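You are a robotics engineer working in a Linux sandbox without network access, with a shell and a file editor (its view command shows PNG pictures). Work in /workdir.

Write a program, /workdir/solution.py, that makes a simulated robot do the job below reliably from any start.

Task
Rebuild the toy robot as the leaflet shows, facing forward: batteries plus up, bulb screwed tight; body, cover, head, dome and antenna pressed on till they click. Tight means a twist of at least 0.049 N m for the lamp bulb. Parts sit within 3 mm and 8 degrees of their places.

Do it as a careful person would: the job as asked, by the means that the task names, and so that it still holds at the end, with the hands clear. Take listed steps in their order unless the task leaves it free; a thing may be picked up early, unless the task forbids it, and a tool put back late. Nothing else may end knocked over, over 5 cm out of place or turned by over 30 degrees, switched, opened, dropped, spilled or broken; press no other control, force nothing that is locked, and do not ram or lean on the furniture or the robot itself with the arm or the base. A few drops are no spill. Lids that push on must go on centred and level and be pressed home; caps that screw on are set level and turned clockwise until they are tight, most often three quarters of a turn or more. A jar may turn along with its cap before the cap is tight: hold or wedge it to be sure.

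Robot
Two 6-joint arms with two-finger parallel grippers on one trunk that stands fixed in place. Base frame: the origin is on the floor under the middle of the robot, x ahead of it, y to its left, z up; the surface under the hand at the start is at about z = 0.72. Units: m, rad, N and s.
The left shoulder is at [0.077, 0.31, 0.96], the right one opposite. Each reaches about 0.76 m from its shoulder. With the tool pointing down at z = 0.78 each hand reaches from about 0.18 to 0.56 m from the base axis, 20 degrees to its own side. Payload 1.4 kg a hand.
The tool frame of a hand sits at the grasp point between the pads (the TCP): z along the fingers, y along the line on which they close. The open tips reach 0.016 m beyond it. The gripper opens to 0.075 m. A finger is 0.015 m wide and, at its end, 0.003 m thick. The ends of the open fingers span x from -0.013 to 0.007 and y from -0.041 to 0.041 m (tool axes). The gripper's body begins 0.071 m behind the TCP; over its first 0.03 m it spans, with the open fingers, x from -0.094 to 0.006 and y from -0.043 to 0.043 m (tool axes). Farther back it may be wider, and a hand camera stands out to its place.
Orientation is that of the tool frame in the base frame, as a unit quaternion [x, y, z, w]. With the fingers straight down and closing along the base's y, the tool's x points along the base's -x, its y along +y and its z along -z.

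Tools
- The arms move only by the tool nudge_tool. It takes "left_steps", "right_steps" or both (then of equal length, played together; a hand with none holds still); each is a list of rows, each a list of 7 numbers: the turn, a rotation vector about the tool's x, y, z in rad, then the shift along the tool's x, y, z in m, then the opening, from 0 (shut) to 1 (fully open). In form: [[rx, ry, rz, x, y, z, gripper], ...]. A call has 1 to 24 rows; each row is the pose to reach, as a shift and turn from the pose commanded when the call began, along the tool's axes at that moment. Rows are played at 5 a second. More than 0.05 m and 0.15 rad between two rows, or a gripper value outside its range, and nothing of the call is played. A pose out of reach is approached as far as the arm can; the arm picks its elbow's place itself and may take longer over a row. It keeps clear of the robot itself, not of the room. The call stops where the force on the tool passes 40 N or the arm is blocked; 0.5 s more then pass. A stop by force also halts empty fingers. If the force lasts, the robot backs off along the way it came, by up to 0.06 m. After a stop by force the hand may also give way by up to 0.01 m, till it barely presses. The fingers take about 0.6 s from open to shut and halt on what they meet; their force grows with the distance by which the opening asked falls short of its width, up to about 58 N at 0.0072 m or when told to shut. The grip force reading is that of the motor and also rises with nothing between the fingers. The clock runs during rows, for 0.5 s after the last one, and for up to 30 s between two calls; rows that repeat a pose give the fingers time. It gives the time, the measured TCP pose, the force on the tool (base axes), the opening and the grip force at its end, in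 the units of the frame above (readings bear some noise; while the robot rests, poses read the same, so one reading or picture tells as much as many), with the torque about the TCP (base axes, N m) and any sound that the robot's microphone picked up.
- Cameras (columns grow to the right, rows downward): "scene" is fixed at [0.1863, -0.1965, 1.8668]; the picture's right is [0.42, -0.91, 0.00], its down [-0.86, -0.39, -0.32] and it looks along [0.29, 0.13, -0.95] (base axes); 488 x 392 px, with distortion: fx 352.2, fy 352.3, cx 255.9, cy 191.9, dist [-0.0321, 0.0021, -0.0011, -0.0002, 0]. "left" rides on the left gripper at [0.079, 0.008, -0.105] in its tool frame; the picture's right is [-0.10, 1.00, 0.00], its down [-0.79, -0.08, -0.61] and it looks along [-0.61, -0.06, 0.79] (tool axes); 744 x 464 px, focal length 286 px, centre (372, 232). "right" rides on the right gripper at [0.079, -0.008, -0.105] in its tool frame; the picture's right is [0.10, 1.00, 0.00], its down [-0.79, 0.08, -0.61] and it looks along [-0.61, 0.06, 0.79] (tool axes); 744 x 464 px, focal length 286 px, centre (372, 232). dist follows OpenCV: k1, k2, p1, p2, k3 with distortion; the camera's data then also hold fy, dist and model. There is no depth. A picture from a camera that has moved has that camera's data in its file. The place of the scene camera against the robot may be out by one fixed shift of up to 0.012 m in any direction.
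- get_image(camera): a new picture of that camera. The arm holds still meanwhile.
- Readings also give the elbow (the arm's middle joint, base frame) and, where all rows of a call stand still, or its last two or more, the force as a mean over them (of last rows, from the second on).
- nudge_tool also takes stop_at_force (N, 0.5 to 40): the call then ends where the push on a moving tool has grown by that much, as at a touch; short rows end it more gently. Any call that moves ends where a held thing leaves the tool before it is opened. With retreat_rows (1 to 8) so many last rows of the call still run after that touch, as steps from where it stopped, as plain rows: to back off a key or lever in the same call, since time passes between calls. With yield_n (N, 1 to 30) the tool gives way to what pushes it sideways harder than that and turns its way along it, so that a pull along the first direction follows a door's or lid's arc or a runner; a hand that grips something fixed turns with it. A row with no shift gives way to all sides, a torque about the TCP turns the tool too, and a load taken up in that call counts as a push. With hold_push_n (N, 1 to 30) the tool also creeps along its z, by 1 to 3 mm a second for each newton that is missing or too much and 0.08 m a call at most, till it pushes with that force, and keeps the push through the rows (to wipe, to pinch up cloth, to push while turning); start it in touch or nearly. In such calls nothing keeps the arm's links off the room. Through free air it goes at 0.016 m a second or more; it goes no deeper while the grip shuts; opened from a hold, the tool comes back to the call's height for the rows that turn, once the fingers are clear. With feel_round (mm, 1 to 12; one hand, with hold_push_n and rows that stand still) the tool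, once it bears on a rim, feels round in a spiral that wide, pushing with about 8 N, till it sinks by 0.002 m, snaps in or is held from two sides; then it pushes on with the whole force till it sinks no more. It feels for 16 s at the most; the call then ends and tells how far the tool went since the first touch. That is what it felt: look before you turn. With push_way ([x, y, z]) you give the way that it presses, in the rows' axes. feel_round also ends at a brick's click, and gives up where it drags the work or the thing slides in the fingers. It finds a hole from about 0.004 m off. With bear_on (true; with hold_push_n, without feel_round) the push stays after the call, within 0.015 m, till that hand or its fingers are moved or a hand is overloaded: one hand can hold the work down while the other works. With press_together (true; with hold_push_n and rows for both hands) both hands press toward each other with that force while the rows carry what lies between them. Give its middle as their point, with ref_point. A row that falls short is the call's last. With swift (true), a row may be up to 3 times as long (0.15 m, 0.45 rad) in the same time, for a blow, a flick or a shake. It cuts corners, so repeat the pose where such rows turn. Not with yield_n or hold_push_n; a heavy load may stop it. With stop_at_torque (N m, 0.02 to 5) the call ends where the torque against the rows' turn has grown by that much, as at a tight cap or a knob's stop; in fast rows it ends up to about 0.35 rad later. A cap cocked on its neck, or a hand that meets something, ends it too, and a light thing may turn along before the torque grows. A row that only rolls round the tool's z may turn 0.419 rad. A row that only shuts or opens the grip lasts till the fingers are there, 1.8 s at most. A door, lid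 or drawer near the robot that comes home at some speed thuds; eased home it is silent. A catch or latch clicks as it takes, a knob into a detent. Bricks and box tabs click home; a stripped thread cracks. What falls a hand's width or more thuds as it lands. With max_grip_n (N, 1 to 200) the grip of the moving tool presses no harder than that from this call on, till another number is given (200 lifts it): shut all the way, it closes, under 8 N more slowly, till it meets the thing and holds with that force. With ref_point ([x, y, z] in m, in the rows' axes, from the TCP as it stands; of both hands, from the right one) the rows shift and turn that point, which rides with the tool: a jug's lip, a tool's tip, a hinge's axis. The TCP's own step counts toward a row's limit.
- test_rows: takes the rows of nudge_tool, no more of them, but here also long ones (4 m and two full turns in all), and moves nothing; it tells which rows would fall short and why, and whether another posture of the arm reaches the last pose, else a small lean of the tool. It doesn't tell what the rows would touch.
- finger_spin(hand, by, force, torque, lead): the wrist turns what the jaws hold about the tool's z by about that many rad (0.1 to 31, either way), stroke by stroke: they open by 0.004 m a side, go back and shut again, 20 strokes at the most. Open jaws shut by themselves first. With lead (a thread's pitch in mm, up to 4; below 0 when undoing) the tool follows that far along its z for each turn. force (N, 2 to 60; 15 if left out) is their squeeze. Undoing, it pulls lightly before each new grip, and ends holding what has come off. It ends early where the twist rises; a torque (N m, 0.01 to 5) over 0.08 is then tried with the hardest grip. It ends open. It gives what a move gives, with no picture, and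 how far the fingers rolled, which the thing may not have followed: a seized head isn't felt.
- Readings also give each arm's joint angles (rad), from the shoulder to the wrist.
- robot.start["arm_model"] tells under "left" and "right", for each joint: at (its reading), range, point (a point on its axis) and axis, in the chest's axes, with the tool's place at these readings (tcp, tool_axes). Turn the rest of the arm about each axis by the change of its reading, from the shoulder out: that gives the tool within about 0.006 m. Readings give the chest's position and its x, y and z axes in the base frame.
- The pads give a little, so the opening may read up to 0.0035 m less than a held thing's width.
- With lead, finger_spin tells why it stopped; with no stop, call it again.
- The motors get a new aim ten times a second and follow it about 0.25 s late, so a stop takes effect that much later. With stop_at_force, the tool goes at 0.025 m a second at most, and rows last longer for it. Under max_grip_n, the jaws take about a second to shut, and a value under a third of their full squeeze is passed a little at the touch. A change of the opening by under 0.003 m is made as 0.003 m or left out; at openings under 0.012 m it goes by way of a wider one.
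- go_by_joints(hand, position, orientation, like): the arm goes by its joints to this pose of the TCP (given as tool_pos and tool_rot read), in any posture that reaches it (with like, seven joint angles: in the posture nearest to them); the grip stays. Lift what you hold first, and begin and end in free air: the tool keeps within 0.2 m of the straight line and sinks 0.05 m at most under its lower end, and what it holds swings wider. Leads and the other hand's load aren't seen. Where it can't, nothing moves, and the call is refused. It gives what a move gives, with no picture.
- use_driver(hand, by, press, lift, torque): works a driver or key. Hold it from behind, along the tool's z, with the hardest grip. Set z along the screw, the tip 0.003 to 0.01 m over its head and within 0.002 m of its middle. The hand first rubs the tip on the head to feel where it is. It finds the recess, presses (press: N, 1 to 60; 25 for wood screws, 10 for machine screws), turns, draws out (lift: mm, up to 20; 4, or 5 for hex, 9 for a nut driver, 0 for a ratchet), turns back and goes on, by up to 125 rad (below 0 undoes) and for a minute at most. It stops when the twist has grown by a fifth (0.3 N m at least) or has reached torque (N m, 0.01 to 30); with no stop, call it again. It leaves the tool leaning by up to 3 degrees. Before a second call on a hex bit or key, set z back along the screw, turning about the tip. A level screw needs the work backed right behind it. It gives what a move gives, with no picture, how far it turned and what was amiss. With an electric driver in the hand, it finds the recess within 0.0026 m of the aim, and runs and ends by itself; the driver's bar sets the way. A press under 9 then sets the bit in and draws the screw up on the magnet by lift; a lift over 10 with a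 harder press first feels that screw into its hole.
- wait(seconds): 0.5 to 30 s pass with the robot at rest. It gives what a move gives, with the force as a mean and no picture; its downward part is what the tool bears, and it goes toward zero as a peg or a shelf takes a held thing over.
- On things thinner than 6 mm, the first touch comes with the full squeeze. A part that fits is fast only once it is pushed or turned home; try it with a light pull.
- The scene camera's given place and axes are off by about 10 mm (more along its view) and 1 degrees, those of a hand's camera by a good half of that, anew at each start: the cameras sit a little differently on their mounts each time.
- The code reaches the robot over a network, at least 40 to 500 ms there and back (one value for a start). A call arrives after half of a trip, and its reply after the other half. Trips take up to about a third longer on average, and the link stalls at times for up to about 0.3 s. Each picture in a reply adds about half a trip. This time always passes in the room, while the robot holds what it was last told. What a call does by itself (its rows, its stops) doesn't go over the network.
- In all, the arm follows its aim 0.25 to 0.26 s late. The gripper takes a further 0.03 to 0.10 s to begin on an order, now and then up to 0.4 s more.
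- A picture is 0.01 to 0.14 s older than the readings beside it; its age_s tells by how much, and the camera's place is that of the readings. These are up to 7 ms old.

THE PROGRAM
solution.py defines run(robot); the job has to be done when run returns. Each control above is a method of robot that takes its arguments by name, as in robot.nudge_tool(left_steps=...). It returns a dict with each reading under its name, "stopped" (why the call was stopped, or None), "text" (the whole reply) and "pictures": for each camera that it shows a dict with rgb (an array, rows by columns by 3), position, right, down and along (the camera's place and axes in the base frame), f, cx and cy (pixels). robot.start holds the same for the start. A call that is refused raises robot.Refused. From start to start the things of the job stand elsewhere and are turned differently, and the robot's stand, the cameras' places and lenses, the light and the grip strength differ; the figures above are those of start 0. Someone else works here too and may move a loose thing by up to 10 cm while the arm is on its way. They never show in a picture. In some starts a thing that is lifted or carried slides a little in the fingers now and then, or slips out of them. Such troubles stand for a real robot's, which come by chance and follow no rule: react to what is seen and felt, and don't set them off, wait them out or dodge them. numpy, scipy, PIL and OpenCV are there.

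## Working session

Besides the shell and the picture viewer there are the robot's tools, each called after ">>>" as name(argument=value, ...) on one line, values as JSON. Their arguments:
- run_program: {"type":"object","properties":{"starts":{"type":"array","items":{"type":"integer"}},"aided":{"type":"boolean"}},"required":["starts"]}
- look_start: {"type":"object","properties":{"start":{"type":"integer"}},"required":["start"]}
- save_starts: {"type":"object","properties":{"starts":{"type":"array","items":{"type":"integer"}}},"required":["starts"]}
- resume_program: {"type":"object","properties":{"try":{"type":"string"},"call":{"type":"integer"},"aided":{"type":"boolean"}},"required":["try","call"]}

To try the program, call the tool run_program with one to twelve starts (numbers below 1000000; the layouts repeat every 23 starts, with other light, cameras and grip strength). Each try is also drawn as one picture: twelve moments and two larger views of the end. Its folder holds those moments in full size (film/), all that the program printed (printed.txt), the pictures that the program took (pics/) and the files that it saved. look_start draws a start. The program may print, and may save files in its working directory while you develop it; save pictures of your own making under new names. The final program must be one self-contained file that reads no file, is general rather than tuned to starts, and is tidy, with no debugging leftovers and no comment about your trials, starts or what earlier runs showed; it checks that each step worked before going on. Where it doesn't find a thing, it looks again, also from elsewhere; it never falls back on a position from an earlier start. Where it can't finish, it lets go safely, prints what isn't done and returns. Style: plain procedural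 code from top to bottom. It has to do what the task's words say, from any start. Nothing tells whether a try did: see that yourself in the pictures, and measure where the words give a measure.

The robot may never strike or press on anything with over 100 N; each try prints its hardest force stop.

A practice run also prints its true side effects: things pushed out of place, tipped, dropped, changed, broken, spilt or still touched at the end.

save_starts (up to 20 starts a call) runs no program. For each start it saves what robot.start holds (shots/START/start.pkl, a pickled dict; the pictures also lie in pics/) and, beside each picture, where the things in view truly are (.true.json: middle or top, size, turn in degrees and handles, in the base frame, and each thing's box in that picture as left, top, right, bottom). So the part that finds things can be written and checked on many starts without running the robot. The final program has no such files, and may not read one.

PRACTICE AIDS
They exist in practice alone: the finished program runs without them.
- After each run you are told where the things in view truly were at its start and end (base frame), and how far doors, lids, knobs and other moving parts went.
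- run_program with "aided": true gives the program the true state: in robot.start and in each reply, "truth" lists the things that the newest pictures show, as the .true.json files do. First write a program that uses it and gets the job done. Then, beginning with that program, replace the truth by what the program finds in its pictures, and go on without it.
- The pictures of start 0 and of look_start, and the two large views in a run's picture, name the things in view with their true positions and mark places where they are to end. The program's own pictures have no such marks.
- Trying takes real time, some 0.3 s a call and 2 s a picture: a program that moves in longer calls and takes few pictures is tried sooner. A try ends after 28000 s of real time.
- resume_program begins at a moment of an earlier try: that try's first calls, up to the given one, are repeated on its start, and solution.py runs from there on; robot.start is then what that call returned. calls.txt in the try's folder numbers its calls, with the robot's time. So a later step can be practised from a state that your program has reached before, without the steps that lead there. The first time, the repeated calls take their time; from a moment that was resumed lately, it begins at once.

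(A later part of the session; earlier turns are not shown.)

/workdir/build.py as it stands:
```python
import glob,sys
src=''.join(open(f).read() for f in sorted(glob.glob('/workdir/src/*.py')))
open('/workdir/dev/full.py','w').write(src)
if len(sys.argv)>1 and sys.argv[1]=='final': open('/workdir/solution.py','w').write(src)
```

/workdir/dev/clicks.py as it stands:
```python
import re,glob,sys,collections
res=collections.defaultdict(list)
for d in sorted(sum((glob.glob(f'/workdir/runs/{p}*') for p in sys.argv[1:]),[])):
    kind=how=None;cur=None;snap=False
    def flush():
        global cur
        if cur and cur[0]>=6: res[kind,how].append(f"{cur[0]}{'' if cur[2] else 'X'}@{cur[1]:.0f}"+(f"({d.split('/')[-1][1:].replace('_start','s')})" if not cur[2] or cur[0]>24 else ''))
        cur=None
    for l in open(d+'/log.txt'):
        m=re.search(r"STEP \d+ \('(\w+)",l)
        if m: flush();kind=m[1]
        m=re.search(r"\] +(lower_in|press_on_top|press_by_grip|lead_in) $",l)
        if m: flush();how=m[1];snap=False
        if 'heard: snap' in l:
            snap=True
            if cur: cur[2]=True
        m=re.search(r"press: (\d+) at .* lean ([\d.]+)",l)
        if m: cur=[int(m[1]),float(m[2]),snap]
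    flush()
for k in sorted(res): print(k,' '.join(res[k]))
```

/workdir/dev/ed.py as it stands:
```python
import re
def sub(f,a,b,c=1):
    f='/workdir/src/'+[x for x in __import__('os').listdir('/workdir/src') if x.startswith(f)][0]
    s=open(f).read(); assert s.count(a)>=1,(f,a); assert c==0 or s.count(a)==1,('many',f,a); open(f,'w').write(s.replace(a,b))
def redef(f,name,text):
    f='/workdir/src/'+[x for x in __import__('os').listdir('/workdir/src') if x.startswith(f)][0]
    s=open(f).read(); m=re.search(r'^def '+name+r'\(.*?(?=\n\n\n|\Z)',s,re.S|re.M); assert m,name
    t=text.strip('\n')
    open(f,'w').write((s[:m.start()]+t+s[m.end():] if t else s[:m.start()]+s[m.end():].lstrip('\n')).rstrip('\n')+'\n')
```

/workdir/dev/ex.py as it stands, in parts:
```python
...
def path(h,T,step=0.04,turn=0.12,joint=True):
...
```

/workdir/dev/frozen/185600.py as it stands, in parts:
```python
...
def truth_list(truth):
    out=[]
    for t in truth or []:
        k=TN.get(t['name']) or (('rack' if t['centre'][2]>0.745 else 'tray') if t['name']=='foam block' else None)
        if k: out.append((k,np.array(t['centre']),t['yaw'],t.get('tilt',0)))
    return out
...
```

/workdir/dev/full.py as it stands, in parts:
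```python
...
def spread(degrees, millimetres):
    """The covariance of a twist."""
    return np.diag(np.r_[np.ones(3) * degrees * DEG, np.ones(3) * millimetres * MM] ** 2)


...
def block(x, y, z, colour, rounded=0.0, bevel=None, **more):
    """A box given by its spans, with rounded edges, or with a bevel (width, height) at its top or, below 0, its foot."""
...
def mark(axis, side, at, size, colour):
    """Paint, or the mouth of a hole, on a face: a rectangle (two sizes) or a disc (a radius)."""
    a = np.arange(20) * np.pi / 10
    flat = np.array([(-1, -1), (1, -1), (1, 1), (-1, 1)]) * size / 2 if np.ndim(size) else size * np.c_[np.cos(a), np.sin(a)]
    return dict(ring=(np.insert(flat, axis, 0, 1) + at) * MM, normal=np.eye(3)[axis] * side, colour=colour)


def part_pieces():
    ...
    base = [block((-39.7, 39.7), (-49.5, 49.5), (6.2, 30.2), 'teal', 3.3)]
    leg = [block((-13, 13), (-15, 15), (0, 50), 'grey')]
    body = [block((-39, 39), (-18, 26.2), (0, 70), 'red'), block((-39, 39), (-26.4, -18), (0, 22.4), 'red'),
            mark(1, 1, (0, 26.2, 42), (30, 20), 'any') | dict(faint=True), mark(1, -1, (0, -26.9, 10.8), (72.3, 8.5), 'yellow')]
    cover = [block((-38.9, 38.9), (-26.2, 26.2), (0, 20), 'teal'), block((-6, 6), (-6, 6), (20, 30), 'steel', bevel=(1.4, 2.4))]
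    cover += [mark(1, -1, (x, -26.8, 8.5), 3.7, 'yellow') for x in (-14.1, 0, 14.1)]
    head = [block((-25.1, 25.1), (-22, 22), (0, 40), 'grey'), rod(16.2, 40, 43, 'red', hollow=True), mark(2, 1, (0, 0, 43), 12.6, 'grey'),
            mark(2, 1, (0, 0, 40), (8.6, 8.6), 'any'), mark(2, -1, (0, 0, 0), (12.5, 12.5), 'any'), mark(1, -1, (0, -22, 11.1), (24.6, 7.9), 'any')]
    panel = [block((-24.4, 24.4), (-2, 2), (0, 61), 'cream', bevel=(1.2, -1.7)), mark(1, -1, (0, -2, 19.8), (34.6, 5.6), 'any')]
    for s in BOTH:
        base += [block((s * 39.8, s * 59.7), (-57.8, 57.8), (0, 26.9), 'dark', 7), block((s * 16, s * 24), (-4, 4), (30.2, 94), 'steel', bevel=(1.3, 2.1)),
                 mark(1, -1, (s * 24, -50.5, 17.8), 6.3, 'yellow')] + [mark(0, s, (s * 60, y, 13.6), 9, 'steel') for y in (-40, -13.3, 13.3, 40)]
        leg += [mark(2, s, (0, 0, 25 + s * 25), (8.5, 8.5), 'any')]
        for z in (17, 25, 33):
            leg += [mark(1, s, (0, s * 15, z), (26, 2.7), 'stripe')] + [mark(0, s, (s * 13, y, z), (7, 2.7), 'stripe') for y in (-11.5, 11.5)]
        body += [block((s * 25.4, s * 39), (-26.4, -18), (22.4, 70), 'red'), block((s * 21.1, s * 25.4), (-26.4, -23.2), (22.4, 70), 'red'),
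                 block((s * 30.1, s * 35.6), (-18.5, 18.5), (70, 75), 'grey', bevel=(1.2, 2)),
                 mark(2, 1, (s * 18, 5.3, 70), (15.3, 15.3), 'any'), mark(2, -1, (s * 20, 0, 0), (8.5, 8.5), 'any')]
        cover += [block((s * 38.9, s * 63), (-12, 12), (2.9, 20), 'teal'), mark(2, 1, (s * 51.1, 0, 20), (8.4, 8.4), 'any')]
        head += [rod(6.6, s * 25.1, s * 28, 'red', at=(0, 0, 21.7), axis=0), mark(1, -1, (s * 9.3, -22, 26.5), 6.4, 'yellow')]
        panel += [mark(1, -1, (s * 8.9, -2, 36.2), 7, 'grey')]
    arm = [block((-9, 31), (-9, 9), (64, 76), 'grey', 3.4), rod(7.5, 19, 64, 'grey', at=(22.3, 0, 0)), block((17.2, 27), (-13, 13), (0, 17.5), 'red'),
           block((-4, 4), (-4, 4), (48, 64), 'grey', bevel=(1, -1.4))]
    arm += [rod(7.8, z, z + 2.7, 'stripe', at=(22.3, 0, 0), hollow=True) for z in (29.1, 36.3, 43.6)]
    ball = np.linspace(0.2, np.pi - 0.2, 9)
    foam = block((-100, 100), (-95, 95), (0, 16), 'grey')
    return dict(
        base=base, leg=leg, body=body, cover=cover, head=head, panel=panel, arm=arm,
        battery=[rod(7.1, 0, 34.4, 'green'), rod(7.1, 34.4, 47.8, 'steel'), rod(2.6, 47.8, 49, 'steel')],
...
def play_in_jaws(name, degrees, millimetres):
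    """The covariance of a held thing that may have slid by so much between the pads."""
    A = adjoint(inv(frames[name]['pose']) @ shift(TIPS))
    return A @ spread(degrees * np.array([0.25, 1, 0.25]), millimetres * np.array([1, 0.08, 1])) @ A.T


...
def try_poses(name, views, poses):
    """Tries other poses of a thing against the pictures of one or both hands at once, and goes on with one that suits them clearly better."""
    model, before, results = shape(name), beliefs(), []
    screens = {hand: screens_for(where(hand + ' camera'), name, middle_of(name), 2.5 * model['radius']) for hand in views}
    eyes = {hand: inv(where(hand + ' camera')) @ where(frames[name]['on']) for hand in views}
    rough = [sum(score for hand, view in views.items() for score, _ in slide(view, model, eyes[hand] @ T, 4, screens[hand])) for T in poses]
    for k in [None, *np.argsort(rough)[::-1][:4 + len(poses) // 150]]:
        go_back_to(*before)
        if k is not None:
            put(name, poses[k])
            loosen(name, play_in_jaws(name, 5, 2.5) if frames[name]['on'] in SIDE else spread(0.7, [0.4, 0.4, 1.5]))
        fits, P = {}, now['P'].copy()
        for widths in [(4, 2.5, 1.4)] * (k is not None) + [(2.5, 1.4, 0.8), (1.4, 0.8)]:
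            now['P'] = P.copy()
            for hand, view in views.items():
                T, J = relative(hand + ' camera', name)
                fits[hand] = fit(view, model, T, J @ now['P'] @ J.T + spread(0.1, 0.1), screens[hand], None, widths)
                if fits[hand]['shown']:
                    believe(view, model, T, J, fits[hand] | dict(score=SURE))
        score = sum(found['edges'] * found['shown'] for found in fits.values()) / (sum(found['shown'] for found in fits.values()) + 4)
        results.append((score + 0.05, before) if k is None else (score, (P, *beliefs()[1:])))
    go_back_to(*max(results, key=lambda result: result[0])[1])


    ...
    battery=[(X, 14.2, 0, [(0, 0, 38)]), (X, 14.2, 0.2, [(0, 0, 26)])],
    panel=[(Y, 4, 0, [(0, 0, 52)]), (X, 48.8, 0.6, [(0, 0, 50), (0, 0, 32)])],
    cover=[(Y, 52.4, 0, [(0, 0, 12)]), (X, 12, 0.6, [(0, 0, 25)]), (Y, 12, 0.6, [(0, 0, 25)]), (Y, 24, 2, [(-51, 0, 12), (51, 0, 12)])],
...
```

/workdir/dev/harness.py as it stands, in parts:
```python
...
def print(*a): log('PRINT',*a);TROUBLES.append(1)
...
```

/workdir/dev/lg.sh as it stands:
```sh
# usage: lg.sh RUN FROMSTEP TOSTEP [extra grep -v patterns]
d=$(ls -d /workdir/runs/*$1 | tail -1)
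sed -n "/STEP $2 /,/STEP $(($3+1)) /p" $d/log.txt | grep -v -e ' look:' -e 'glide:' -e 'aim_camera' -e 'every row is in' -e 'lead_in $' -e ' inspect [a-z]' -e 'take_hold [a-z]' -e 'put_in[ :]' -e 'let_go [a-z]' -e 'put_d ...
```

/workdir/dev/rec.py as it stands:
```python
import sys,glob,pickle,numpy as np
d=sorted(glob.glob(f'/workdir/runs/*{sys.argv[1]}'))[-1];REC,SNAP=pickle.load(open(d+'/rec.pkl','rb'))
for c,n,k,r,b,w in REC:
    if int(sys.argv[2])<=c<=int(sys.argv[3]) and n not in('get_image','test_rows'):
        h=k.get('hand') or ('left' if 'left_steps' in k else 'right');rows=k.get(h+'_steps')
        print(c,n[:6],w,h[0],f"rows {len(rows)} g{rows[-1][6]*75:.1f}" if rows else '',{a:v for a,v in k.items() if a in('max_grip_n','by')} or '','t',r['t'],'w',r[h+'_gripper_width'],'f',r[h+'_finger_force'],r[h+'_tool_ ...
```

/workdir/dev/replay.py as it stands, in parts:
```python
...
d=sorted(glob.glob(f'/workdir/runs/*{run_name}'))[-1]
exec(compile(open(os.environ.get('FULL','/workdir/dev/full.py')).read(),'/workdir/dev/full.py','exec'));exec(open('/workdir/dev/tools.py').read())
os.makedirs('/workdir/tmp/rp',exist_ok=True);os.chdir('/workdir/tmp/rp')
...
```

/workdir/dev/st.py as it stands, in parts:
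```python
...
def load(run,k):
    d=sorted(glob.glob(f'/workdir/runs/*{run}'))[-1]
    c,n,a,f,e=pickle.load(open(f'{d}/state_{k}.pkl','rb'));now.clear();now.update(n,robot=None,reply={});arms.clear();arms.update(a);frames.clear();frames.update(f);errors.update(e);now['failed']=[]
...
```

View /workdir/tmp/m.png

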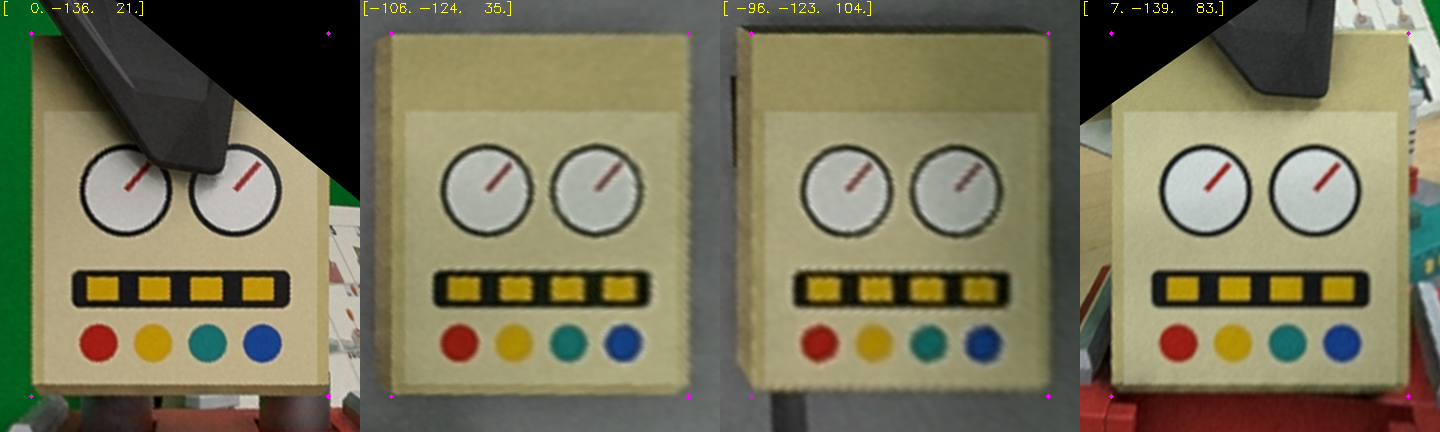

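```bash
cd /workdir; export OMP_NUM_THREADS=1 OPENBLAS_NUM_THREADS=1; python - <<'E'
import sys;sys.path.insert(0,'/workdir/dev')
from ed import *
sub('b',"""    panel = [block((-24.4, 24.4), (-2, 2), (0, 61), 'cream', bevel=(1.2, -1.7)), mark(1, -1, (0, -2, 19.8), (34.6, 5.6), 'any')]""","""    panel = [block((-24.8, 24.8), (-2, 2), (0, 60.5), 'cream', bevel=(1.2, -1.6)), mark(1, -1, (0, -2, 17.9), (36.1, 6.1), 'any')]""")
sub('b',"""        panel += [mark(1, -1, (s * 8.9, -2, 36.2), 7, 'grey')]""","""        panel += [mark(1, -1, (s * 9.1, -2, 34.3), 6.9, 'grey')] + [mark(1, -1, (s * x, -2, 8.85), 3.1, 'any') for x in (4.55, 13.65)]""")
sub('h',"(X, 48.8, 0.6","(X, 49.6, 0.6")
sub('d',"spread(degrees * np.array([0.25, 1, 0.25]), millimetres","spread(np.minimum(degrees * np.array([0.25, 1, 0.25]), [0.5, 90, 0.5]), millimetres")
sub('g',"""        score = sum(found['edges'] * found['shown'] for found in fits.values()) / (sum(found['shown'] for found in fits.values()) + 4)
""","""        weights = np.minimum([found['shown'] for found in fits.values()], 60)
        score = weights @ [found['edges'] for found in fits.values()] / (weights.sum() + 4)
""")
E
python build.py;  python dev/replay.py 022_start1 6 422 | grep -e look: -e off -e try_p -e PRINT| tail -22 | cut -c1-200; sed -n '/^\[531/,/^\[542/p' runs/022_start1/log.txt | cut -c1-200; python dev/rec.py 022_start1 532 540 | cut -c1-200
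```

```text
[371 736s]  look: r panel=0.67
[376 742s]  try_poses panel 27 moved [0.0 -0.7 0.3 -2.3 -0.3 -3.6]
[376 742s]  look: l base=0.84 leg 2=0.85 body=0.85 battery 1=0.45 battery 2=0.44 panel=0.94 | r base=0.80 leg 1=0.64 body=0.81 battery 1=0.67 battery 2=0.57 panel=0.60
[376 742s]  look_at_toy: off [0.1 0.6 -0.0 -4.9 0.6 57.9] s0.94 doubt 0.47
[379 745s]   look: l base=0.84 leg 2=0.86 body=0.82 panel=0.94 | r base=0.67 leg 1=0.60 body=0.80 battery 1=0.68 battery 2=0.57 panel=0.61
[379 745s]   look_at_toy: off [-7.0 -0.9 -4.3 -0.1 -6.1 52.9] s0.94 doubt 0.39
[386 760s]   look: l base=0.84 leg 2=0.85 body=0.86 panel=0.94 | r base=0.71 leg 1=0.61 body=0.81 battery 1=0.67 battery 2=0.65 panel=0.60
[386 760s]   look_at_toy: off [-6.6 -1.6 -5.2 0.7 -5.6 48.3] s0.94 doubt 0.35
[390 767s]   look: l base=0.84 leg 2=0.86 body=0.81 panel=0.94 | r base=0.70 leg 1=0.66 body=0.80 battery 1=0.64 battery 2=0.61 panel=0.60
[390 767s]   look_at_toy: off [-6.6 -1.5 -5.2 0.4 -5.5 48.3] s0.94 doubt 0.33
[398 785s]   look: l base=0.85 leg 2=0.87 body=0.85 panel=0.93 | r base=0.68 leg 1=0.63 body=0.80 battery 1=0.68 battery 2=0.60 panel=0.59
[398 785s]   look_at_toy: off [-6.8 -1.4 -5.1 0.1 -5.7 48.2] s0.93 doubt 0.32
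[402 791s]   look: l base=0.85 leg 2=0.87 body=0.84 panel=0.94 | r base=0.69 leg 1=0.67 body=0.80 battery 1=0.65 battery 2=0.57 panel=0.59
[402 791s]   look_at_toy: off [-6.7 -1.3 -5.1 -0.3 -5.6 48.3] s0.94 doubt 0.32
[409 805s]   look: l base=0.84 leg 2=0.86 body=0.87 panel=0.92 | r base=0.70 leg 1=0.62 body=0.80 battery 1=0.67 battery 2=0.61 panel=0.57
[409 805s]   look_at_toy: off [-6.9 -1.6 -5.1 1.3 -6.1 48.5] s0.92 doubt 0.31
[413 811s]   look: l base=0.83 leg 2=0.85 body=0.82 panel=0.93 | r base=0.70 leg 1=0.67 body=0.81 battery 1=0.68 battery 2=0.65 panel=0.58
[413 811s]   look_at_toy: off [-6.8 -1.5 -5.1 1.0 -5.8 48.5] s0.93 doubt 0.30
[417 816s]  look: l base=0.84 leg 2=0.86 body=0.86 panel=0.93 | r base=0.68 leg 1=0.63 body=0.82 battery 1=0.66 battery 2=0.51 panel=0.57
[417 816s]  look_at_toy: off [-7.0 -1.2 -5.1 0.1 -5.8 60.1] s0.93 doubt 0.36
[422 830s]  look: l body=0.80 battery 1=0.62 battery 2=0.70 panel=0.75 | r base=0.67 leg 1=0.61 body=0.82 battery 1=0.63 battery 2=0.59 panel=0.57
[422 830s]  look_at_toy: off [-6.7 0.2 -5.9 -2.2 -5.1 59.2] s0.75 doubt 1.05
[531 1023s] look: l panel=0.71
[531 1023s] check_hold panel 0.71 moved [-0.6 -5.0 -0.0 2.7 0.1 -2.7] w49.1 est [485, 30, 772] y-7 t85 true [494, 46, 767] y-5 t90
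[531 1023s] plan: panel cost 0.8 left w49 lean 45>41 last True to [ 0.31 -0.03  0.84] pad [-0. -7. 57.]
[531 1023s] put_in panel
[532 1023s]  TEXT test_rows every row is in reach
[535 1033s]  look: l panel=0.69
[535 1033s]  check_hold panel 0.69 moved [-0.5 0.3 -0.1 0.0 -0.1 -0.2] w49.1 est [307, -28, 913] y-134 t0 true [320, -20, 911] y-133 t5
[537 1035s]  TEXT test_rows every row is in reach
[538 1040s]  aim_camera: right dist 0.161 tilt 70
[540 1040s] PRINT Trouble: the toy is not where it was.
[540 1040s] recover 
[541 1040s]  TEXT test_rows every row is in reach
[542 1045s] locate 
533 nudge_ go l rows 24 g0.0  t 1029.6 w 0.0491 f 23.2 [0.3521, -0.1147, 0.9918] [5.4, -4.8, 1.8] -0.02 q6 0.75
534 nudge_ go l rows 16 g0.0  t 1033.4 w 0.0491 f 23.6 [0.3092, -0.0173, 0.9444] [0.8, -0.4, -0.1] -0.04 q6 0.161
536 nudge_ put_in r rows 1 g4.0  t 1034.6 w 0.0076 f 0.1 [0.2911, -0.3994, 0.9697] [-1.2, -0.2, 0.3] 0.01 q6 -0.349
538 nudge_ go r rows 21 g4.0  t 1039.6 w 0.005 f 0.1 [0.3193, -0.0606, 0.9373] [0.5, 0.2, -0.1] -0.01 q6 1.101
```

```bash
cd /workdir; export OMP_NUM_THREADS=1 OPENBLAS_NUM_THREADS=1; python - <<'E'
exec(open('dev/st.py').read())
REC,SNAP=pickle.load(open('runs/022_start1/rec.pkl','rb'))
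last=None
for r in REC:
    if r[1]=='get_image' and 400<r[0]<545 and r[3].get('truth'):
        t=[t for t in truth_list(r[3]['truth']) if t[0] in('base','body')]
        s=[(x[0],np.round(x[1]*1e3).tolist(),round(x[2]),round(x[3])) for x in t]
        if s and s!=last: print(r[0],s);last=s
E
sed -n '/^\[435/,/^\[530/p' runs/022_start1/log.txt | grep -e 'base=' -e thud -e TEXT | grep -v 'every row' | cut -c1-150 | tail; python dev/rec.py 022_start1 463 478 | cut -c1-200
```

```text
401 [('base', [332.0, -30.0, 767.0], -133, 0), ('body', [332.0, -29.0, 838.0], -133, 0)]
435 [('base', [409.0, -58.0, 775.0], -80, 97), ('body', [478.0, -45.0, 766.0], -80, 97)]
480 [('base', [415.0, -63.0, 775.0], -88, 97), ('body', [486.0, -61.0, 766.0], -88, 97)]
[435 866s]  look: r tray=0.70 base=0.19 leg 1=0.23 leg 2=0.08 body=0.12 battery 2=0.40 panel=0.29
[480 938s]   look: l rack=0.55 tray=0.81 base=0.21 leg 2=0.11 panel=0.82 cover=0.62 bulb=0.43 dome=0.15 antenna=0.65
464 nudge_ go l rows 16 g0.0  t 913.4 w 0.0 f 35.8 [0.4365, 0.0196, 0.7707] [-2.6, 2.1, 1.1] 0.07 q6 -0.353
466 nudge_ glide l rows 10 g0.0  t 916.3 w 0.0 f 35.6 [0.4415, 0.0137, 0.7561] [-5.9, 5.0, 5.9] -0.05 q6 -0.351
467 nudge_ inch l rows 8 g0.0  t 918.5 w 0.0 f 35.7 [0.4418, 0.0136, 0.7561] [-0.9, 1.6, 5.1] 0.0 q6 -0.353
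468 nudge_ inch l rows 8 g0.0  t 920.6 w 0.0 f 35.5 [0.442, 0.0135, 0.756] [-1.3, 1.4, 4.5] -0.02 q6 -0.353
469 nudge_ push_along l rows 4 g0.0  t 922.0 w 0.0 f 35.4 [0.4508, 0.0135, 0.7527] [-9.2, 7.6, 6.9] -0.03 q6 -0.356
470 nudge_ push_along l rows 4 g0.0  t 923.4 w 0.0 f 35.9 [0.4557, 0.0118, 0.7523] [-10.8, 6.2, 6.7] 0.06 q6 -0.365
471 nudge_ push_along l rows 4 g0.0  t 924.7 w 0.0 f 35.0 [0.4565, 0.0124, 0.7524] [-10.7, 7.3, 7.5] 0.04 q6 -0.365
472 nudge_ push_along l rows 4 g0.0  t 926.1 w 0.0 f 35.1 [0.4569, 0.0127, 0.7523] [-11.9, 6.4, 7.3] 0.01 q6 -0.367
473 nudge_ push_along l rows 4 g0.0  t 927.5 w 0.0 f 35.4 [0.4574, 0.0129, 0.7525] [-11.8, 5.3, 6.8] -0.01 q6 -0.367
474 nudge_ push_along l rows 4 g0.0  t 928.8 w 0.0 f 35.7 [0.4584, 0.0129, 0.7526] [-7.9, 1.9, 6.9] 0.04 q6 -0.368
475 nudge_ push_along l rows 4 g0.0  t 930.2 w 0.0 f 35.6 [0.4589, 0.0131, 0.7526] [-12.4, 4.9, 6.6] 0.04 q6 -0.368
476 nudge_ push_along l rows 4 g0.0  t 931.6 w 0.0 f 35.0 [0.5094, 0.0067, 0.7635] [-6.7, 3.6, 1.6] 0.03 q6 -0.394
477 nudge_ push_along l rows 3 g0.0  t 932.7 w 0.0 f 35.2 [0.51, 0.005, 0.7645] [-2.2, 1.7, -0.9] 0.0 q6 -0.394
478 nudge_ glide l rows 6 g0.0  t 934.5 w 0.0 f 35.3 [0.5025, 0.0046, 0.7633] [3.6, -1.9, -1.6] -0.01 q6 -0.389
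```

```bash
cd /workdir; W=160 bash dev/lg.sh 022_start21 9 9 'bring' 'locate' | head -50; W=160 bash dev/lg.sh 022_start20 9 9 'bring' 'locate' | grep -v -e ' dip' -e ' press:' | head -50
```

```text
[588] ======== STEP 9 ('arm', 'cover', (-51.1, 0, -44), 180)
[592] inspect: arm 2 True doubt 2.3 rivals 0 est [614, -269, 780] y-88 t2 true [620, -270, 779] y-90 t2
[592] plan: arm 2 cost 3.6 right w40 lean 24>24 last True to [ 0.35 -0.    0.83] pad [11. -2. 82.]
[601] take_hold: width 39.1/40.0 force 20.9 off [-0.1 0.8 0.1 2.2 0.0 1.1]
[603] check_hold arm 2 0.78 moved [0.4 0.3 0.6 -1.4 0.1 0.5] w39.1 est [616, -269, 804] y-89 t1 true [620, -270, 803] y-90 t2
[603] plan: None
[603] plan: None
[603] put_back arm 2
[613] let_go: est [616, -268, 781] y-89 t2 true [620, -270, 803] y-90 t2
[614] put_back: est [617, -268, 779] y-90 t1 true [620, -270, 779] y-90 t2
[617] inspect: arm 2 True doubt 2.0 rivals 0 est [617, -267, 780] y-88 t2 true [620, -270, 779] y-90 t2
[617] plan: arm 2 cost 3.7 right w40 lean 24>24 last True to [ 0.35 -0.    0.83] pad [11. -2. 82.]
[624] take_hold: width 39.1/40.0 force 21.4 off [0.1 0.3 -0.0 1.2 0.0 0.2]
[626] check_hold arm 2 0.77 moved [1.5 0.1 -0.8 -1.2 0.2 0.6] w39.1 est [619, -268, 807] y-88 t1 true [621, -271, 806] y-90 t0
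[626] plan: None
[626] plan: None
[626] put_back arm 2
[636] let_go: est [623, -267, 787] y-88 t2 true [621, -271, 806] y-90 t0
[637] put_back: est [628, -264, 796] y-84 t16 true [702, -277, 732] y-167 t94
[640] adopt: arm 2 q0.81 rivals 0 est [699, -274, 732] y-166 t90 true [702, -277, 732] y-167 t94
[640] inspect: arm 2 True doubt 2.0 rivals 0 est [699, -274, 732] y-166 t90 true [702, -277, 732] y-167 t94
[640] plan: None
[640] make_way 
[640] way_out: None
[640] make_way: False
[640] PRINT Trouble: the arm cannot be gripped as it lies.
[640] recover 
[645] inspect: arm 2 True doubt 1.9 rivals 0 est [699, -274, 732] y-166 t90 true [702, -277, 732] y-167 t94
[645] plan: None
[645] make_way 
[645] way_out: None
[645] make_way: False
[645] PRINT Trouble: the arm cannot be gripped as it lies.
[645] recover 
[648] inspect: arm 2 True doubt 1.9 rivals 0 est [699, -274, 731] y-165 t90 true [702, -277, 732] y-167 t94
[648] plan: None
[648] make_way 
[648] way_out: None
[648] make_way: False
[648] PRINT Trouble: the arm cannot be gripped as it lies.
[648] recover 
[651] inspect: arm 2 True doubt 1.9 rivals 0 est [699, -274, 731] y-165 t90 true [702, -277, 732] y-167 t94
[651] plan: None
[651] make_way 
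[651] way_out: None
[651] make_way: False
[651] PRINT Trouble: the arm cannot be gripped as it lies.
[651] recover 
[654] inspect: arm 2 True doubt 1.9 rivals 0 est [699, -274, 731] y-165 t90 true [702, -277, 732] y-167 t94
[654] plan: None
[601] ======== STEP 9 ('arm', 'cover', (-51.1, 0, -44), 180)
[605] inspect: arm 2 True doubt 2.3 rivals 0 est [609, -322, 780] y-89 t2 true [620, -320, 779] y-90 t2
[605] plan: arm 2 cost 3.3 right w40 lean 24>23 last True to [ 0.35 -0.    0.83] pad [11. -2. 82.]
[614] take_hold: width 39.2/40.0 force 21.8 off [0.0 -0.1 0.0 0.7 0.0 1.1]
[616] check_hold arm 2 0.82 moved [0.5 0.3 0.9 -0.6 0.0 0.9] w39.2 est [611, -322, 808] y-90 t2 true [621, -320, 808] y-90 t2
[616] plan: None
[616] plan: None
[616] put_back arm 2
[626] let_go: est [611, -322, 779] y-90 t2 true [621, -320, 808] y-90 t2
[627] put_back: est [610, -322, 778] y-90 t1 true [621, -320, 779] y-90 t2
[630] inspect: arm 2 True doubt 2.1 rivals 0 est [609, -322, 780] y-89 t2 true [621, -320, 779] y-90 t2
[630] plan: arm 2 cost 3.3 right w40 lean 23>23 last True to [ 0.35 -0.    0.83] pad [11. -2. 82.]
[637] take_hold: width 39.2/40.0 force 21.0 off [-0.0 0.1 0.1 0.6 0.0 1.0]
[639] check_hold arm 2 0.81 moved [1.0 -0.0 0.1 -0.8 -0.0 0.6] w39.2 est [615, -323, 813] y-90 t2 true [626, -320, 813] y-89 t1
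[639] plan: None
[639] plan: None
[639] put_back arm 2
[649] let_go: est [611, -323, 782] y-90 t1 true [626, -320, 813] y-89 t1
[650] put_back: est [610, -322, 778] y-90 t2 true [621, -320, 779] y-90 t2
[653] inspect: arm 2 True doubt 1.9 rivals 0 est [609, -322, 780] y-89 t2 true [621, -320, 779] y-90 t2
[653] plan: arm 2 cost 3.3 right w40 lean 23>23 last True to [ 0.35 -0.    0.83] pad [11. -2. 82.]
[662] take_hold: width 39.5/40.0 force 23.6 off [-0.0 -0.6 0.1 -1.7 0.0 -0.5]
[664] check_hold arm 2 0.81 moved [1.2 0.2 1.0 -1.6 0.1 1.1] w39.5 est [614, -323, 813] y-90 t2 true [625, -320, 813] y-90 t2
[664] plan: None
[664] plan: None
[664] put_back arm 2
[674] let_go: est [614, -323, 787] y-90 t2 true [625, -320, 813] y-90 t2
[675] adopt: arm 2 q0.76 rivals 0 est [584, -393, 739] y23 t110 true [595, -389, 742] y25 t111
[675] put_back: est [584, -393, 739] y23 t110 true [595, -389, 742] y25 t111
[678] inspect: arm 2 True doubt 2.0 rivals 0 est [584, -392, 741] y23 t110 true [595, -389, 742] y25 t111
[678] plan: arm 2 cost 8.0 right w40 lean 25>45 last False to [0.3  0.1  0.73] pad [11.  7. 61.]
[688] take_hold: width 39.5/40.0 force 23.8 off [-0.0 0.7 0.0 0.6 -0.0 -0.5]
[690] check_hold arm 2 0.65 moved [-1.7 0.9 -0.7 -0.8 0.2 -1.0] w39.5 est [587, -393, 775] y25 t111 true [599, -389, 775] y25 t110
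[690] plan: arm 2 cost 6.7 right w40 lean 26>47 last False to [0.3  0.1  0.73] pad [11.  6. 62.]
[696] try_poses arm 2 27 moved [-2.3 0.5 -0.8 0.2 -0.9 -3.9]
[696] check_hold arm 2 0.63 moved [0.2 -2.3 -0.9 2.3 0.4 -3.0] w39.5 est [328, 128, 755] y113 t88 true [346, 133, 754] y111 t85
[700] let_go: est [330, 130, 736] y113 t90 true [346, 133, 754] y111 t85
[708] inspect: arm 2 True doubt 1.7 rivals 0 est [332, 132, 732] y110 t90 true [344, 134, 732] y110 t94
[708] plan: arm 2 cost 3.6 left w40 lean 23>67 last True to [ 0.35 -0.    0.83] pad [11. 10. 77.]
[717] take_hold: width 38.8/40.0 force 23.1 off [-0.0 0.6 0.1 -0.2 0.0 1.1]
[719] check_hold arm 2 0.72 moved [-0.8 4.7 0.2 -0.0 -0.3 4.4] w38.8 est [333, 130, 762] y109 t95 true [347, 134, 763] y110 t94
[719] plan: arm 2 cost 1.8 left w39 lean 22>72 last True to [ 0.35 -0.    0.83] pad [12. 15. 78.]
[723] check_hold arm 2 0.69 moved [-0.2 1.1 0.1 0.2 -0.0 -0.7] w38.8 est [368, 10, 895] y45 t1 true [381, 13, 894] y44 t1
[728] off [-1.4 -0.2 -0.6 8.8 0.6 31.4] s0.77 doubt 0.48
[734] off [-0.4 -0.2 -0.1 -0.4 -1.6 22.0] s0.73 doubt 0.46
[741] off [0.9 -0.9 -0.6 0.1 -0.3 13.6] s0.66 doubt 0.54
[745] off [1.0 -1.0 -0.7 0.2 -0.5 13.1] s0.68 doubt 0.57
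[745] lead_in: True
[745] lower_in 
[748] off [-0.1 -0.1 -0.0 -0.0 -0.9 1.2] s0.69 doubt 0.60
```

```bash
cd /workdir; W=190 bash dev/lg.sh 022_start17 11 11 'bring' 'locate' | grep -v -e ' dip' -e ' press:' | head -60
```

```text
[640] ======== STEP 11 ('bulb', 'head', (0, 0, 32), 0)
[644] inspect: bulb True doubt 2.2 rivals 0 est [480, -438, 727] y-119 t88 true [482, -446, 727] y-28 t90
[644] plan: bulb cost 7.8 right w15 lean 2>0 last False to [0.32 0.14 0.73] pad [  0. -12.  19.]
[652] take_hold: width 14.3/14.6 force 13.1 off [0.0 0.3 -0.1 0.4 0.0 -0.6]
[654] check_hold bulb 0.65 moved [0.0 1.9 0.1 0.3 0.1 -0.3] w14.3 est [478, -439, 755] y61 t86 true [478, -446, 755] y-116 t89
[654] plan: bulb cost 7.1 right w14 lean 2>2 last False to [0.32 0.14 0.73] pad [ -0. -11.  19.]
[660] check_hold bulb 0.79 moved [0.0 -0.8 0.2 -0.4 0.0 0.9] w14.3 est [331, 128, 746] y-136 t91 true [336, 118, 748] y28 t93
[664] let_go: est [330, 129, 726] y-135 t90 true [336, 118, 748] y28 t93
[671] inspect: bulb True doubt 1.2 rivals 0 est [333, 127, 727] y-136 t88 true [336, 120, 728] y44 t90
[671] plan: bulb cost 3.8 right w15 lean 6>82 last True to [ 0.32 -0.04  0.92] pad [-0. 12. 23.]
[683] take_hold: width 14.0/14.6 force 12.3 off [0.0 1.0 0.1 -0.2 -0.0 0.4]
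[685] check_hold bulb 0.71 moved [0.1 -0.7 -0.2 -0.5 0.2 0.4] w14.0 est [333, 127, 756] y45 t88 true [336, 120, 757] y71 t88
[685] plan: bulb cost 2.5 right w14 lean 5>83 last True to [ 0.32 -0.04  0.92] pad [-0. 12. 22.]
[689] check_hold bulb 0.65 moved [-0.0 2.0 0.2 -0.0 0.0 0.2] w14.0 est [322, -42, 955] y-92 t2 true [325, -51, 954] y-94 t1
[693] off [-0.1 -0.7 0.0 0.4 0.3 17.6] s0.77 doubt 0.50
[696] off [-0.1 -1.3 0.0 0.4 1.1 12.7] s0.71 doubt 0.42
[703] off [-0.9 -1.3 0.0 0.1 -0.2 4.1] s0.73 doubt 0.42
[703] lead_in: True
[703] lower_in 
[706] off [0.5 0.1 0.0 -0.4 -0.3 4.0] s0.72 doubt 0.44
[706] lower_in: True
[709] let_go: est [321, -42, 941] y-91 t0 true [325, -50, 941] y-93 t1
[709] finish 
[711] off [0.7 0.2 0.0 -0.4 -0.7 4.3] s0.73 doubt 0.64
[711] screw_tight 
[722] twist_bulb: False T[0.01, 0.03, -0.01] grip 11.4 
[726] off [0.9 0.3 0.0 -0.1 0.0 3.2] s0.64 doubt 0.70
[730] twist_bulb: False T[0.02, 0.02, 0.02] grip 13.9 est [321, -43, 940] y-90 t1 true [325, -50, 940] y165 t0
[734] off [1.2 0.2 0.0 0.1 0.2 2.8] s0.58 doubt 0.82
[736] twist_bulb: False T[0.0, 0.02, 0.09] grip 12.5 est [321, -43, 940] y-90 t1 true [324, -51, 940] y63 t0
[740] off [1.5 0.1 0.0 0.3 0.4 2.6] s0.68 doubt 0.82
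[742] twist_bulb: False T[0.04, 0.0, 0.07] grip 10.5 
[746] off [1.7 0.0 0.0 0.5 0.5 2.2] s0.67 doubt 0.86
[748] twist_bulb: False T[0.01, -0.01, 0.03] grip 11.3 
[752] off [1.7 -0.1 0.0 0.6 0.5 1.7] s0.63 doubt 0.92
[754] twist_bulb: False T[-0.01, 0.04, 0.04] grip 12.7 est [321, -43, 939] y-90 t2 true [324, -51, 939] y116 t0
[758] off [1.6 -0.3 0.0 0.8 0.4 1.3] s0.71 doubt 0.93
[762] twist_bulb: False T[0.01, 0.05, 0.05] grip 10.0 est [321, -44, 938] y-90 t2 true [325, -51, 939] y14 t0
[766] off [1.5 -0.4 0.0 0.8 0.3 1.1] s0.71 doubt 0.94
[768] twist_bulb: False T[-0.01, -0.02, 0.02] grip 10.9 est [321, -43, 938] y-90 t2 true [324, -51, 938] y-89 t0
[772] off [1.5 -0.4 0.0 0.9 0.3 0.7] s0.67 doubt 0.98
[774] twist_bulb: False T[0.06, 0.01, 0.05] grip 12.4 est [321, -44, 938] y-89 t2 true [324, -51, 938] y169 t0
[778] off [1.5 -0.5 0.0 0.9 0.3 0.2] s0.70 doubt 0.99
[780] twist_bulb: False T[0.0, 0.02, 0.01] grip 10.9 est [321, -44, 937] y-89 t2 true [324, -51, 937] y67 t0
[784] off [1.6 -0.5 0.0 0.9 0.2 -0.3] s0.73 doubt 0.99
[786] TEXT nudge_tool stopped in row 13 (right hand): the torque grew by the amount asked; the commanded pose is now the measured one
[787] twist_bulb: True T[0.0, -0.08, 0.0] grip 9.7 est [320, -44, 937] y-89 t2 true [325, -50, 937] y-36 t0
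[791] off [1.5 -0.8 0.0 0.9 0.1 -0.6] s0.71 doubt 1.01
[798] off [1.4 -0.9 0.0 0.9 -0.0 -0.7] s0.72 doubt 1.01
[803] off [1.4 -1.0 0.0 0.9 -0.1 -0.8] s0.70 doubt 1.02
[808] off [1.3 -1.0 0.0 1.0 -0.2 -0.9] s0.69 doubt 1.03
[813] off [1.4 -1.1 0.0 0.9 -0.2 -1.0] s0.66 doubt 1.06
[818] off [1.4 -1.2 0.0 1.0 -0.2 -1.0] s0.68 doubt 1.07
[823] off [1.4 -1.2 0.0 0.9 -0.2 -1.1] s0.68 doubt 1.08
[828] off [1.4 -1.4 0.0 1.0 -0.3 -1.2] s0.71 doubt 1.07
[833] off [1.3 -1.5 0.0 1.0 -0.3 -1.2] s0.70 doubt 1.08
[838] off [1.2 -1.6 0.0 1.0 -0.4 -1.1] s0.69 doubt 1.08
[839] screw_tight: False
[839] finish: False
[839] finish 
```

```bash
cd /workdir; python dev/rec.py 022_start17 783 806 | cut -c1-200; W=190 bash dev/lg.sh 022_start17 11 11 'bring' 'locate' | grep -v -e ' dip' -e ' press:' | sed -n '61,90p';  python dev/see.py 022_start17 783:bulb:60 784:bulb:60 790:bulb:60 791:bulb:60 797:bulb:60 798:bulb:60
```

```text
785 nudge_ screw_tight r rows 1 g0.0 {'max_grip_n': 12} t 1686.3 w 0.0143 f 11.1 [0.3249, -0.0419, 0.9552] [1.2, 2.6, 0.7] -0.06 q6 -1.847
786 nudge_ twist_bulb r rows 19 g0.0  t 1692.4 w 0.014 f 10.2 [0.3239, -0.043, 0.9527] [1.0, 3.2, 1.8] -0.16 q6 -0.682
787 go_by_ twist_bulb r   t 1693.4 w 0.014 f 9.7 [0.3237, -0.0432, 0.9526] [-2.2, -2.5, 1.0] 0.0 q6 -0.684
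788 nudge_ screw_tight r rows 1 g32.6  t 1694.5 w 0.033 f 0.0 [0.3237, -0.0426, 0.9527] [0.2, -0.5, -0.3] -0.01 q6 -0.682
789 nudge_ screw_tight r rows 17 g32.6  t 1698.7 w 0.033 f 0.2 [0.3236, -0.0421, 0.9531] [-1.7, -2.0, -1.5] -0.04 q6 -1.852
792 nudge_ inch r rows 8 g32.6  t 1702.3 w 0.033 f 0.1 [0.3228, -0.0412, 0.9534] [0.2, 0.3, 0.1] 0.0 q6 -1.845
793 nudge_ inch r rows 8 g32.6  t 1704.7 w 0.033 f 0.0 [0.3231, -0.0414, 0.9537] [0.3, 0.6, 0.5] 0.04 q6 -1.843
794 nudge_ screw_tight r rows 1 g0.0 {'max_grip_n': 12} t 1705.9 w 0.0307 f 13.7 [0.3235, -0.041, 0.9538] [1.1, -0.7, -0.2] 0.07 q6 -1.843
795 nudge_ screw_tight r rows 1 g32.6  t 1707.4 w 0.0338 f 0.0 [0.3235, -0.041, 0.9538] [0.6, -0.2, -0.1] 0.08 q6 -1.843
796 nudge_ screw_tight r rows 17 g32.6  t 1711.6 w 0.0338 f 0.0 [0.3243, -0.042, 0.9524] [0.7, 1.2, -0.1] 0.02 q6 -1.789
799 nudge_ screw_tight r rows 1 g0.0 {'max_grip_n': 12} t 1714.0 w 0.0312 f 12.8 [0.3244, -0.0411, 0.9527] [1.5, 1.2, 0.5] -0.01 q6 -1.789
800 nudge_ screw_tight r rows 1 g32.6  t 1715.0 w 0.0312 f 13.3 [0.3244, -0.0411, 0.9527] [1.5, 2.0, 0.2] -0.01 q6 -1.789
801 nudge_ screw_tight r rows 17 g32.6  t 1719.2 w 0.0312 f 14.2 [0.3245, -0.0412, 0.9527] [1.6, 0.7, -0.4] 0.02 q6 -1.789
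804 nudge_ screw_tight r rows 1 g0.0 {'max_grip_n': 12} t 1721.5 w 0.0312 f 12.7 [0.3243, -0.041, 0.9527] [1.6, 1.8, 0.0] 0.01 q6 -1.789
805 nudge_ screw_tight r rows 1 g32.6  t 1722.5 w 0.0312 f 13.1 [0.3243, -0.041, 0.9527] [0.5, 1.3, -0.3] 0.01 q6 -1.789
806 nudge_ screw_tight r rows 17 g32.6  t 1726.7 w 0.0312 f 13.3 [0.324, -0.0413, 0.9527] [0.2, -1.6, -2.4] 0.05 q6 -1.791
[841] off [1.2 -1.5 0.0 0.8 -0.3 -1.2] s0.58 doubt 1.05
[841] screw_tight 
[841] PRINT Trouble: no hand can turn the bulb.
[841] recover 
[841] finish 
[843] off [1.3 -1.4 0.0 0.7 -0.3 -1.3] s0.57 doubt 1.03
[843] screw_tight 
[843] PRINT Trouble: no hand can turn the bulb.
[843] recover 
[843] finish 
[845] off [1.3 -1.4 0.0 0.7 -0.3 -1.3] s0.50 doubt 1.01
[845] screw_tight 
[845] PRINT Trouble: no hand can turn the bulb.
[845] recover 
[845] finish 
[847] off [1.4 -1.3 0.0 0.6 -0.3 -1.3] s0.55 doubt 1.00
[847] PRINT Trouble: the bulb is not in its seat.
[847] recover 
[850] inspect: bulb True doubt 1.4 rivals 0 est [320, -44, 937] y-89 t2 true [324, -51, 937] y-97 t0
[850] plan: bulb cost 1.6 right w15 lean 2>1 last True to [ 0.32 -0.04  0.92] pad [-0.  1. 30.]
[856] take_hold: width 14.0/14.6 force 11.5 off [-0.0 0.2 -0.0 0.8 0.0 0.2]
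[857] TEXT nudge_tool heard: pop
[858] try_poses bulb 660 moved [-45.7 -2.1 1.0 0.3 -3.1 2.2]
[858] PRINT Trouble: the bulb sits another way in the jaws.
[858] recover 
[858] plan: None
[858] plan: None
[858] put_back bulb
[867] let_go: 
[868] put_back: est [339, -46, 946] y-109 t41 true [344, -54, 940] y-93 t24
```

View /workdir/tmp/m.png

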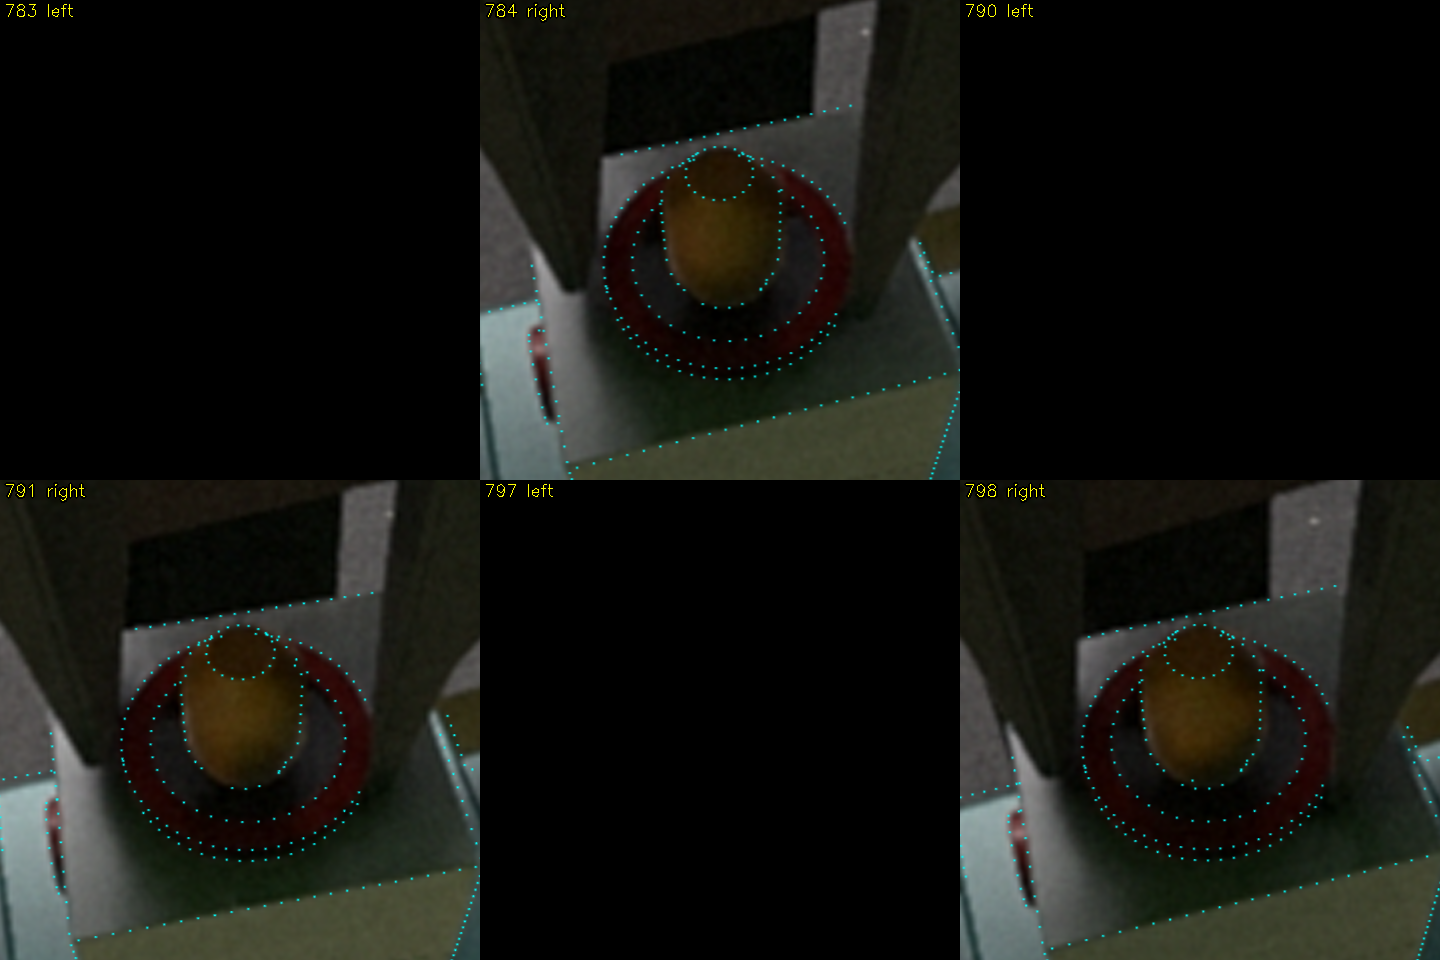

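```bash
cd /workdir; python dev/rec.py 022_start20 1117 1128 | cut -c1-200;  W=190 bash dev/lg.sh 022_start20 13 13 'bring' 'locate' | tail -22; grep -h -c "heard: pop" runs/0*/log.txt | paste -sd' '
```

```text
1117 nudge_ glide r rows 14 g29.6  t 2215.5 w 0.0297 f 0.0 [0.3256, -0.0437, 0.9862] [0.7, 0.6, 0.7] 0.0 q6 0.134
1118 nudge_ press_by_grip r rows 1 g0.0 {'max_grip_n': 40} t 2217.0 w 0.0109 f 36.1 [0.3264, -0.0446, 0.9862] [-0.4, 1.0, 0.4] 0.02 q6 0.134
1119 nudge_ press r rows 6 g0.0  t 2218.9 w 0.0109 f 35.8 [0.3259, -0.0446, 0.985] [-0.2, -0.7, 8.4] 0.0 q6 0.134
1120 nudge_ press r rows 6 g0.0  t 2220.8 w 0.0109 f 35.9 [0.3254, -0.0444, 0.9841] [0.3, 1.5, 15.1] -0.01 q6 0.134
1121 nudge_ press r rows 6 g0.0  t 2222.7 w 0.0109 f 36.1 [0.3249, -0.0443, 0.9836] [1.7, -0.4, 18.4] 0.02 q6 0.134
1122 nudge_ press r rows 6 g0.0  t 2224.6 w 0.0109 f 36.3 [0.3244, -0.0448, 0.9828] [0.3, 0.5, 21.3] 0.01 q6 0.134
1123 nudge_ press r rows 18 g0.0  t 2228.8 w 0.0109 f 36.3 [0.3235, -0.0456, 0.9809] [0.7, -0.4, 24.6] 0.03 q6 0.134
1124 nudge_ press_by_grip r rows 3 g0.0  t 2230.2 w 0.0109 f 36.1 [0.3261, -0.0437, 0.9857] [-0.9, -1.2, -0.6] 0.03 q6 0.134
1125 nudge_ press_by_grip r rows 3 g0.0  t 2231.4 w 0.0109 f 36.2 [0.3262, -0.0436, 0.986] [-2.0, -2.6, 0.3] -0.02 q6 0.134
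1126 nudge_ press_by_grip r rows 1 g24.6  t 2232.5 w 0.0248 f 0.0 [0.3262, -0.0435, 0.986] [-3.0, -2.2, -1.6] 0.03 q6 0.134
1127 nudge_ glide r rows 13 g24.6  t 2235.8 w 0.0248 f 0.2 [0.3163, -0.0506, 1.0321] [1.7, 0.1, 0.3] 0.04 q6 0.138
[1100] off [-0.3 -1.8 0.0 1.1 -0.2 2.7] s0.82 doubt 0.60
[1100] lead_in: True
[1100] lower_in 
[1103] off [0.1 -0.2 0.0 1.0 -0.2 1.0] s0.87 doubt 0.60
[1103] lower_in: True
[1106] let_go: est [316, -46, 986] y-99 t1 true [329, -41, 987] y166 t1
[1106] finish 
[1108] off [0.1 0.3 0.0 0.2 -0.1 0.8] s0.80 doubt 0.76
[1108] press_by_grip 
[1119] press: 6 at [315.9 -45.5 961.1] lean 14.8 F[-0.2, -0.7, 8.4]
[1120] press: 11 at [315.4 -45.3 960.2] lean 14.7 F[0.3, 1.5, 15.1]
[1121] press: 15 at [314.9 -45.3 959.7] lean 14.6 F[1.7, -0.4, 18.4]
[1122] press: 18 at [314.4 -45.8 958.9] lean 14.5 F[0.3, 0.5, 21.3]
[1123] TEXT nudge_tool heard: snap
[1123] press: 21 at [313.4 -46.7 956.9] lean 14.0 F[0.7, -0.4, 24.6]
[1124] TEXT nudge_tool heard: pop
[1127] finish: False
[1127] finish 
[1129] off [-0.2 -0.3 0.0 -0.5 0.2 1.3] s0.77 doubt 1.70
[1129] finish: True
[1129] stand_clear 
[1133] PRINT The toy robot is built.
0 0 0 0 0 0 0 0 0 0 0 0 0 0 0 0 0 0 0 0 0 0 1 0 0 0 0 1 0 0 0 0 1 0 1 0 0 0 0 0 0
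```

```bash
cd /workdir; export OMP_NUM_THREADS=1 OPENBLAS_NUM_THREADS=1; python dev/clicks.py 019 022 | cut -c1-220 | tail -30; grep -l "heard: pop" runs/0*/log.txt
```

```text
('antenna', 'press_by_grip') 15@14 21@14 15@14 15@14 15@14
('body', 'lower_in') 18@27 18@2 15@28 30@27(19s8) 21X@26(22s0) 27X@22(22s0) 30X@16(22s0) 30X@11(22s0) 30X@6(22s0) 30X@2(22s0) 18@1 18@21 24X@26(22s11) 30X@20(22s11) 30X@15(22s11) 30X@10(22s11) 30X@4(22s11) 30X@2(22s11) 3
('body', 'press_on_top') 18@1 21@1 21@1 21@1 21@1 21@2 18@1 21@2 21@1 18@1
('cover', 'lower_in') 18@0 11X@16(19s12) 11X@16(19s12) 18@17 21@1 15@1 21@2 18@7 15@1 21@2 18@1 18@1 21@1 18@1 15@6 18@14 18@1 21@2 15@1
('dome', 'lower_in') 30X@4(22s0) 30X@2(22s0) 30X@3(22s0) 15@5 15@6
('dome', 'press_on_top') 15@7 18@2 15@6
('head', 'lower_in') 15@8 15@6 15@2 15@2 15@14 15@6 15@15 15@2 15@11
runs/019_start17/log.txt
runs/019_start8/log.txt
runs/022_start17/log.txt
runs/022_start20/log.txt
```

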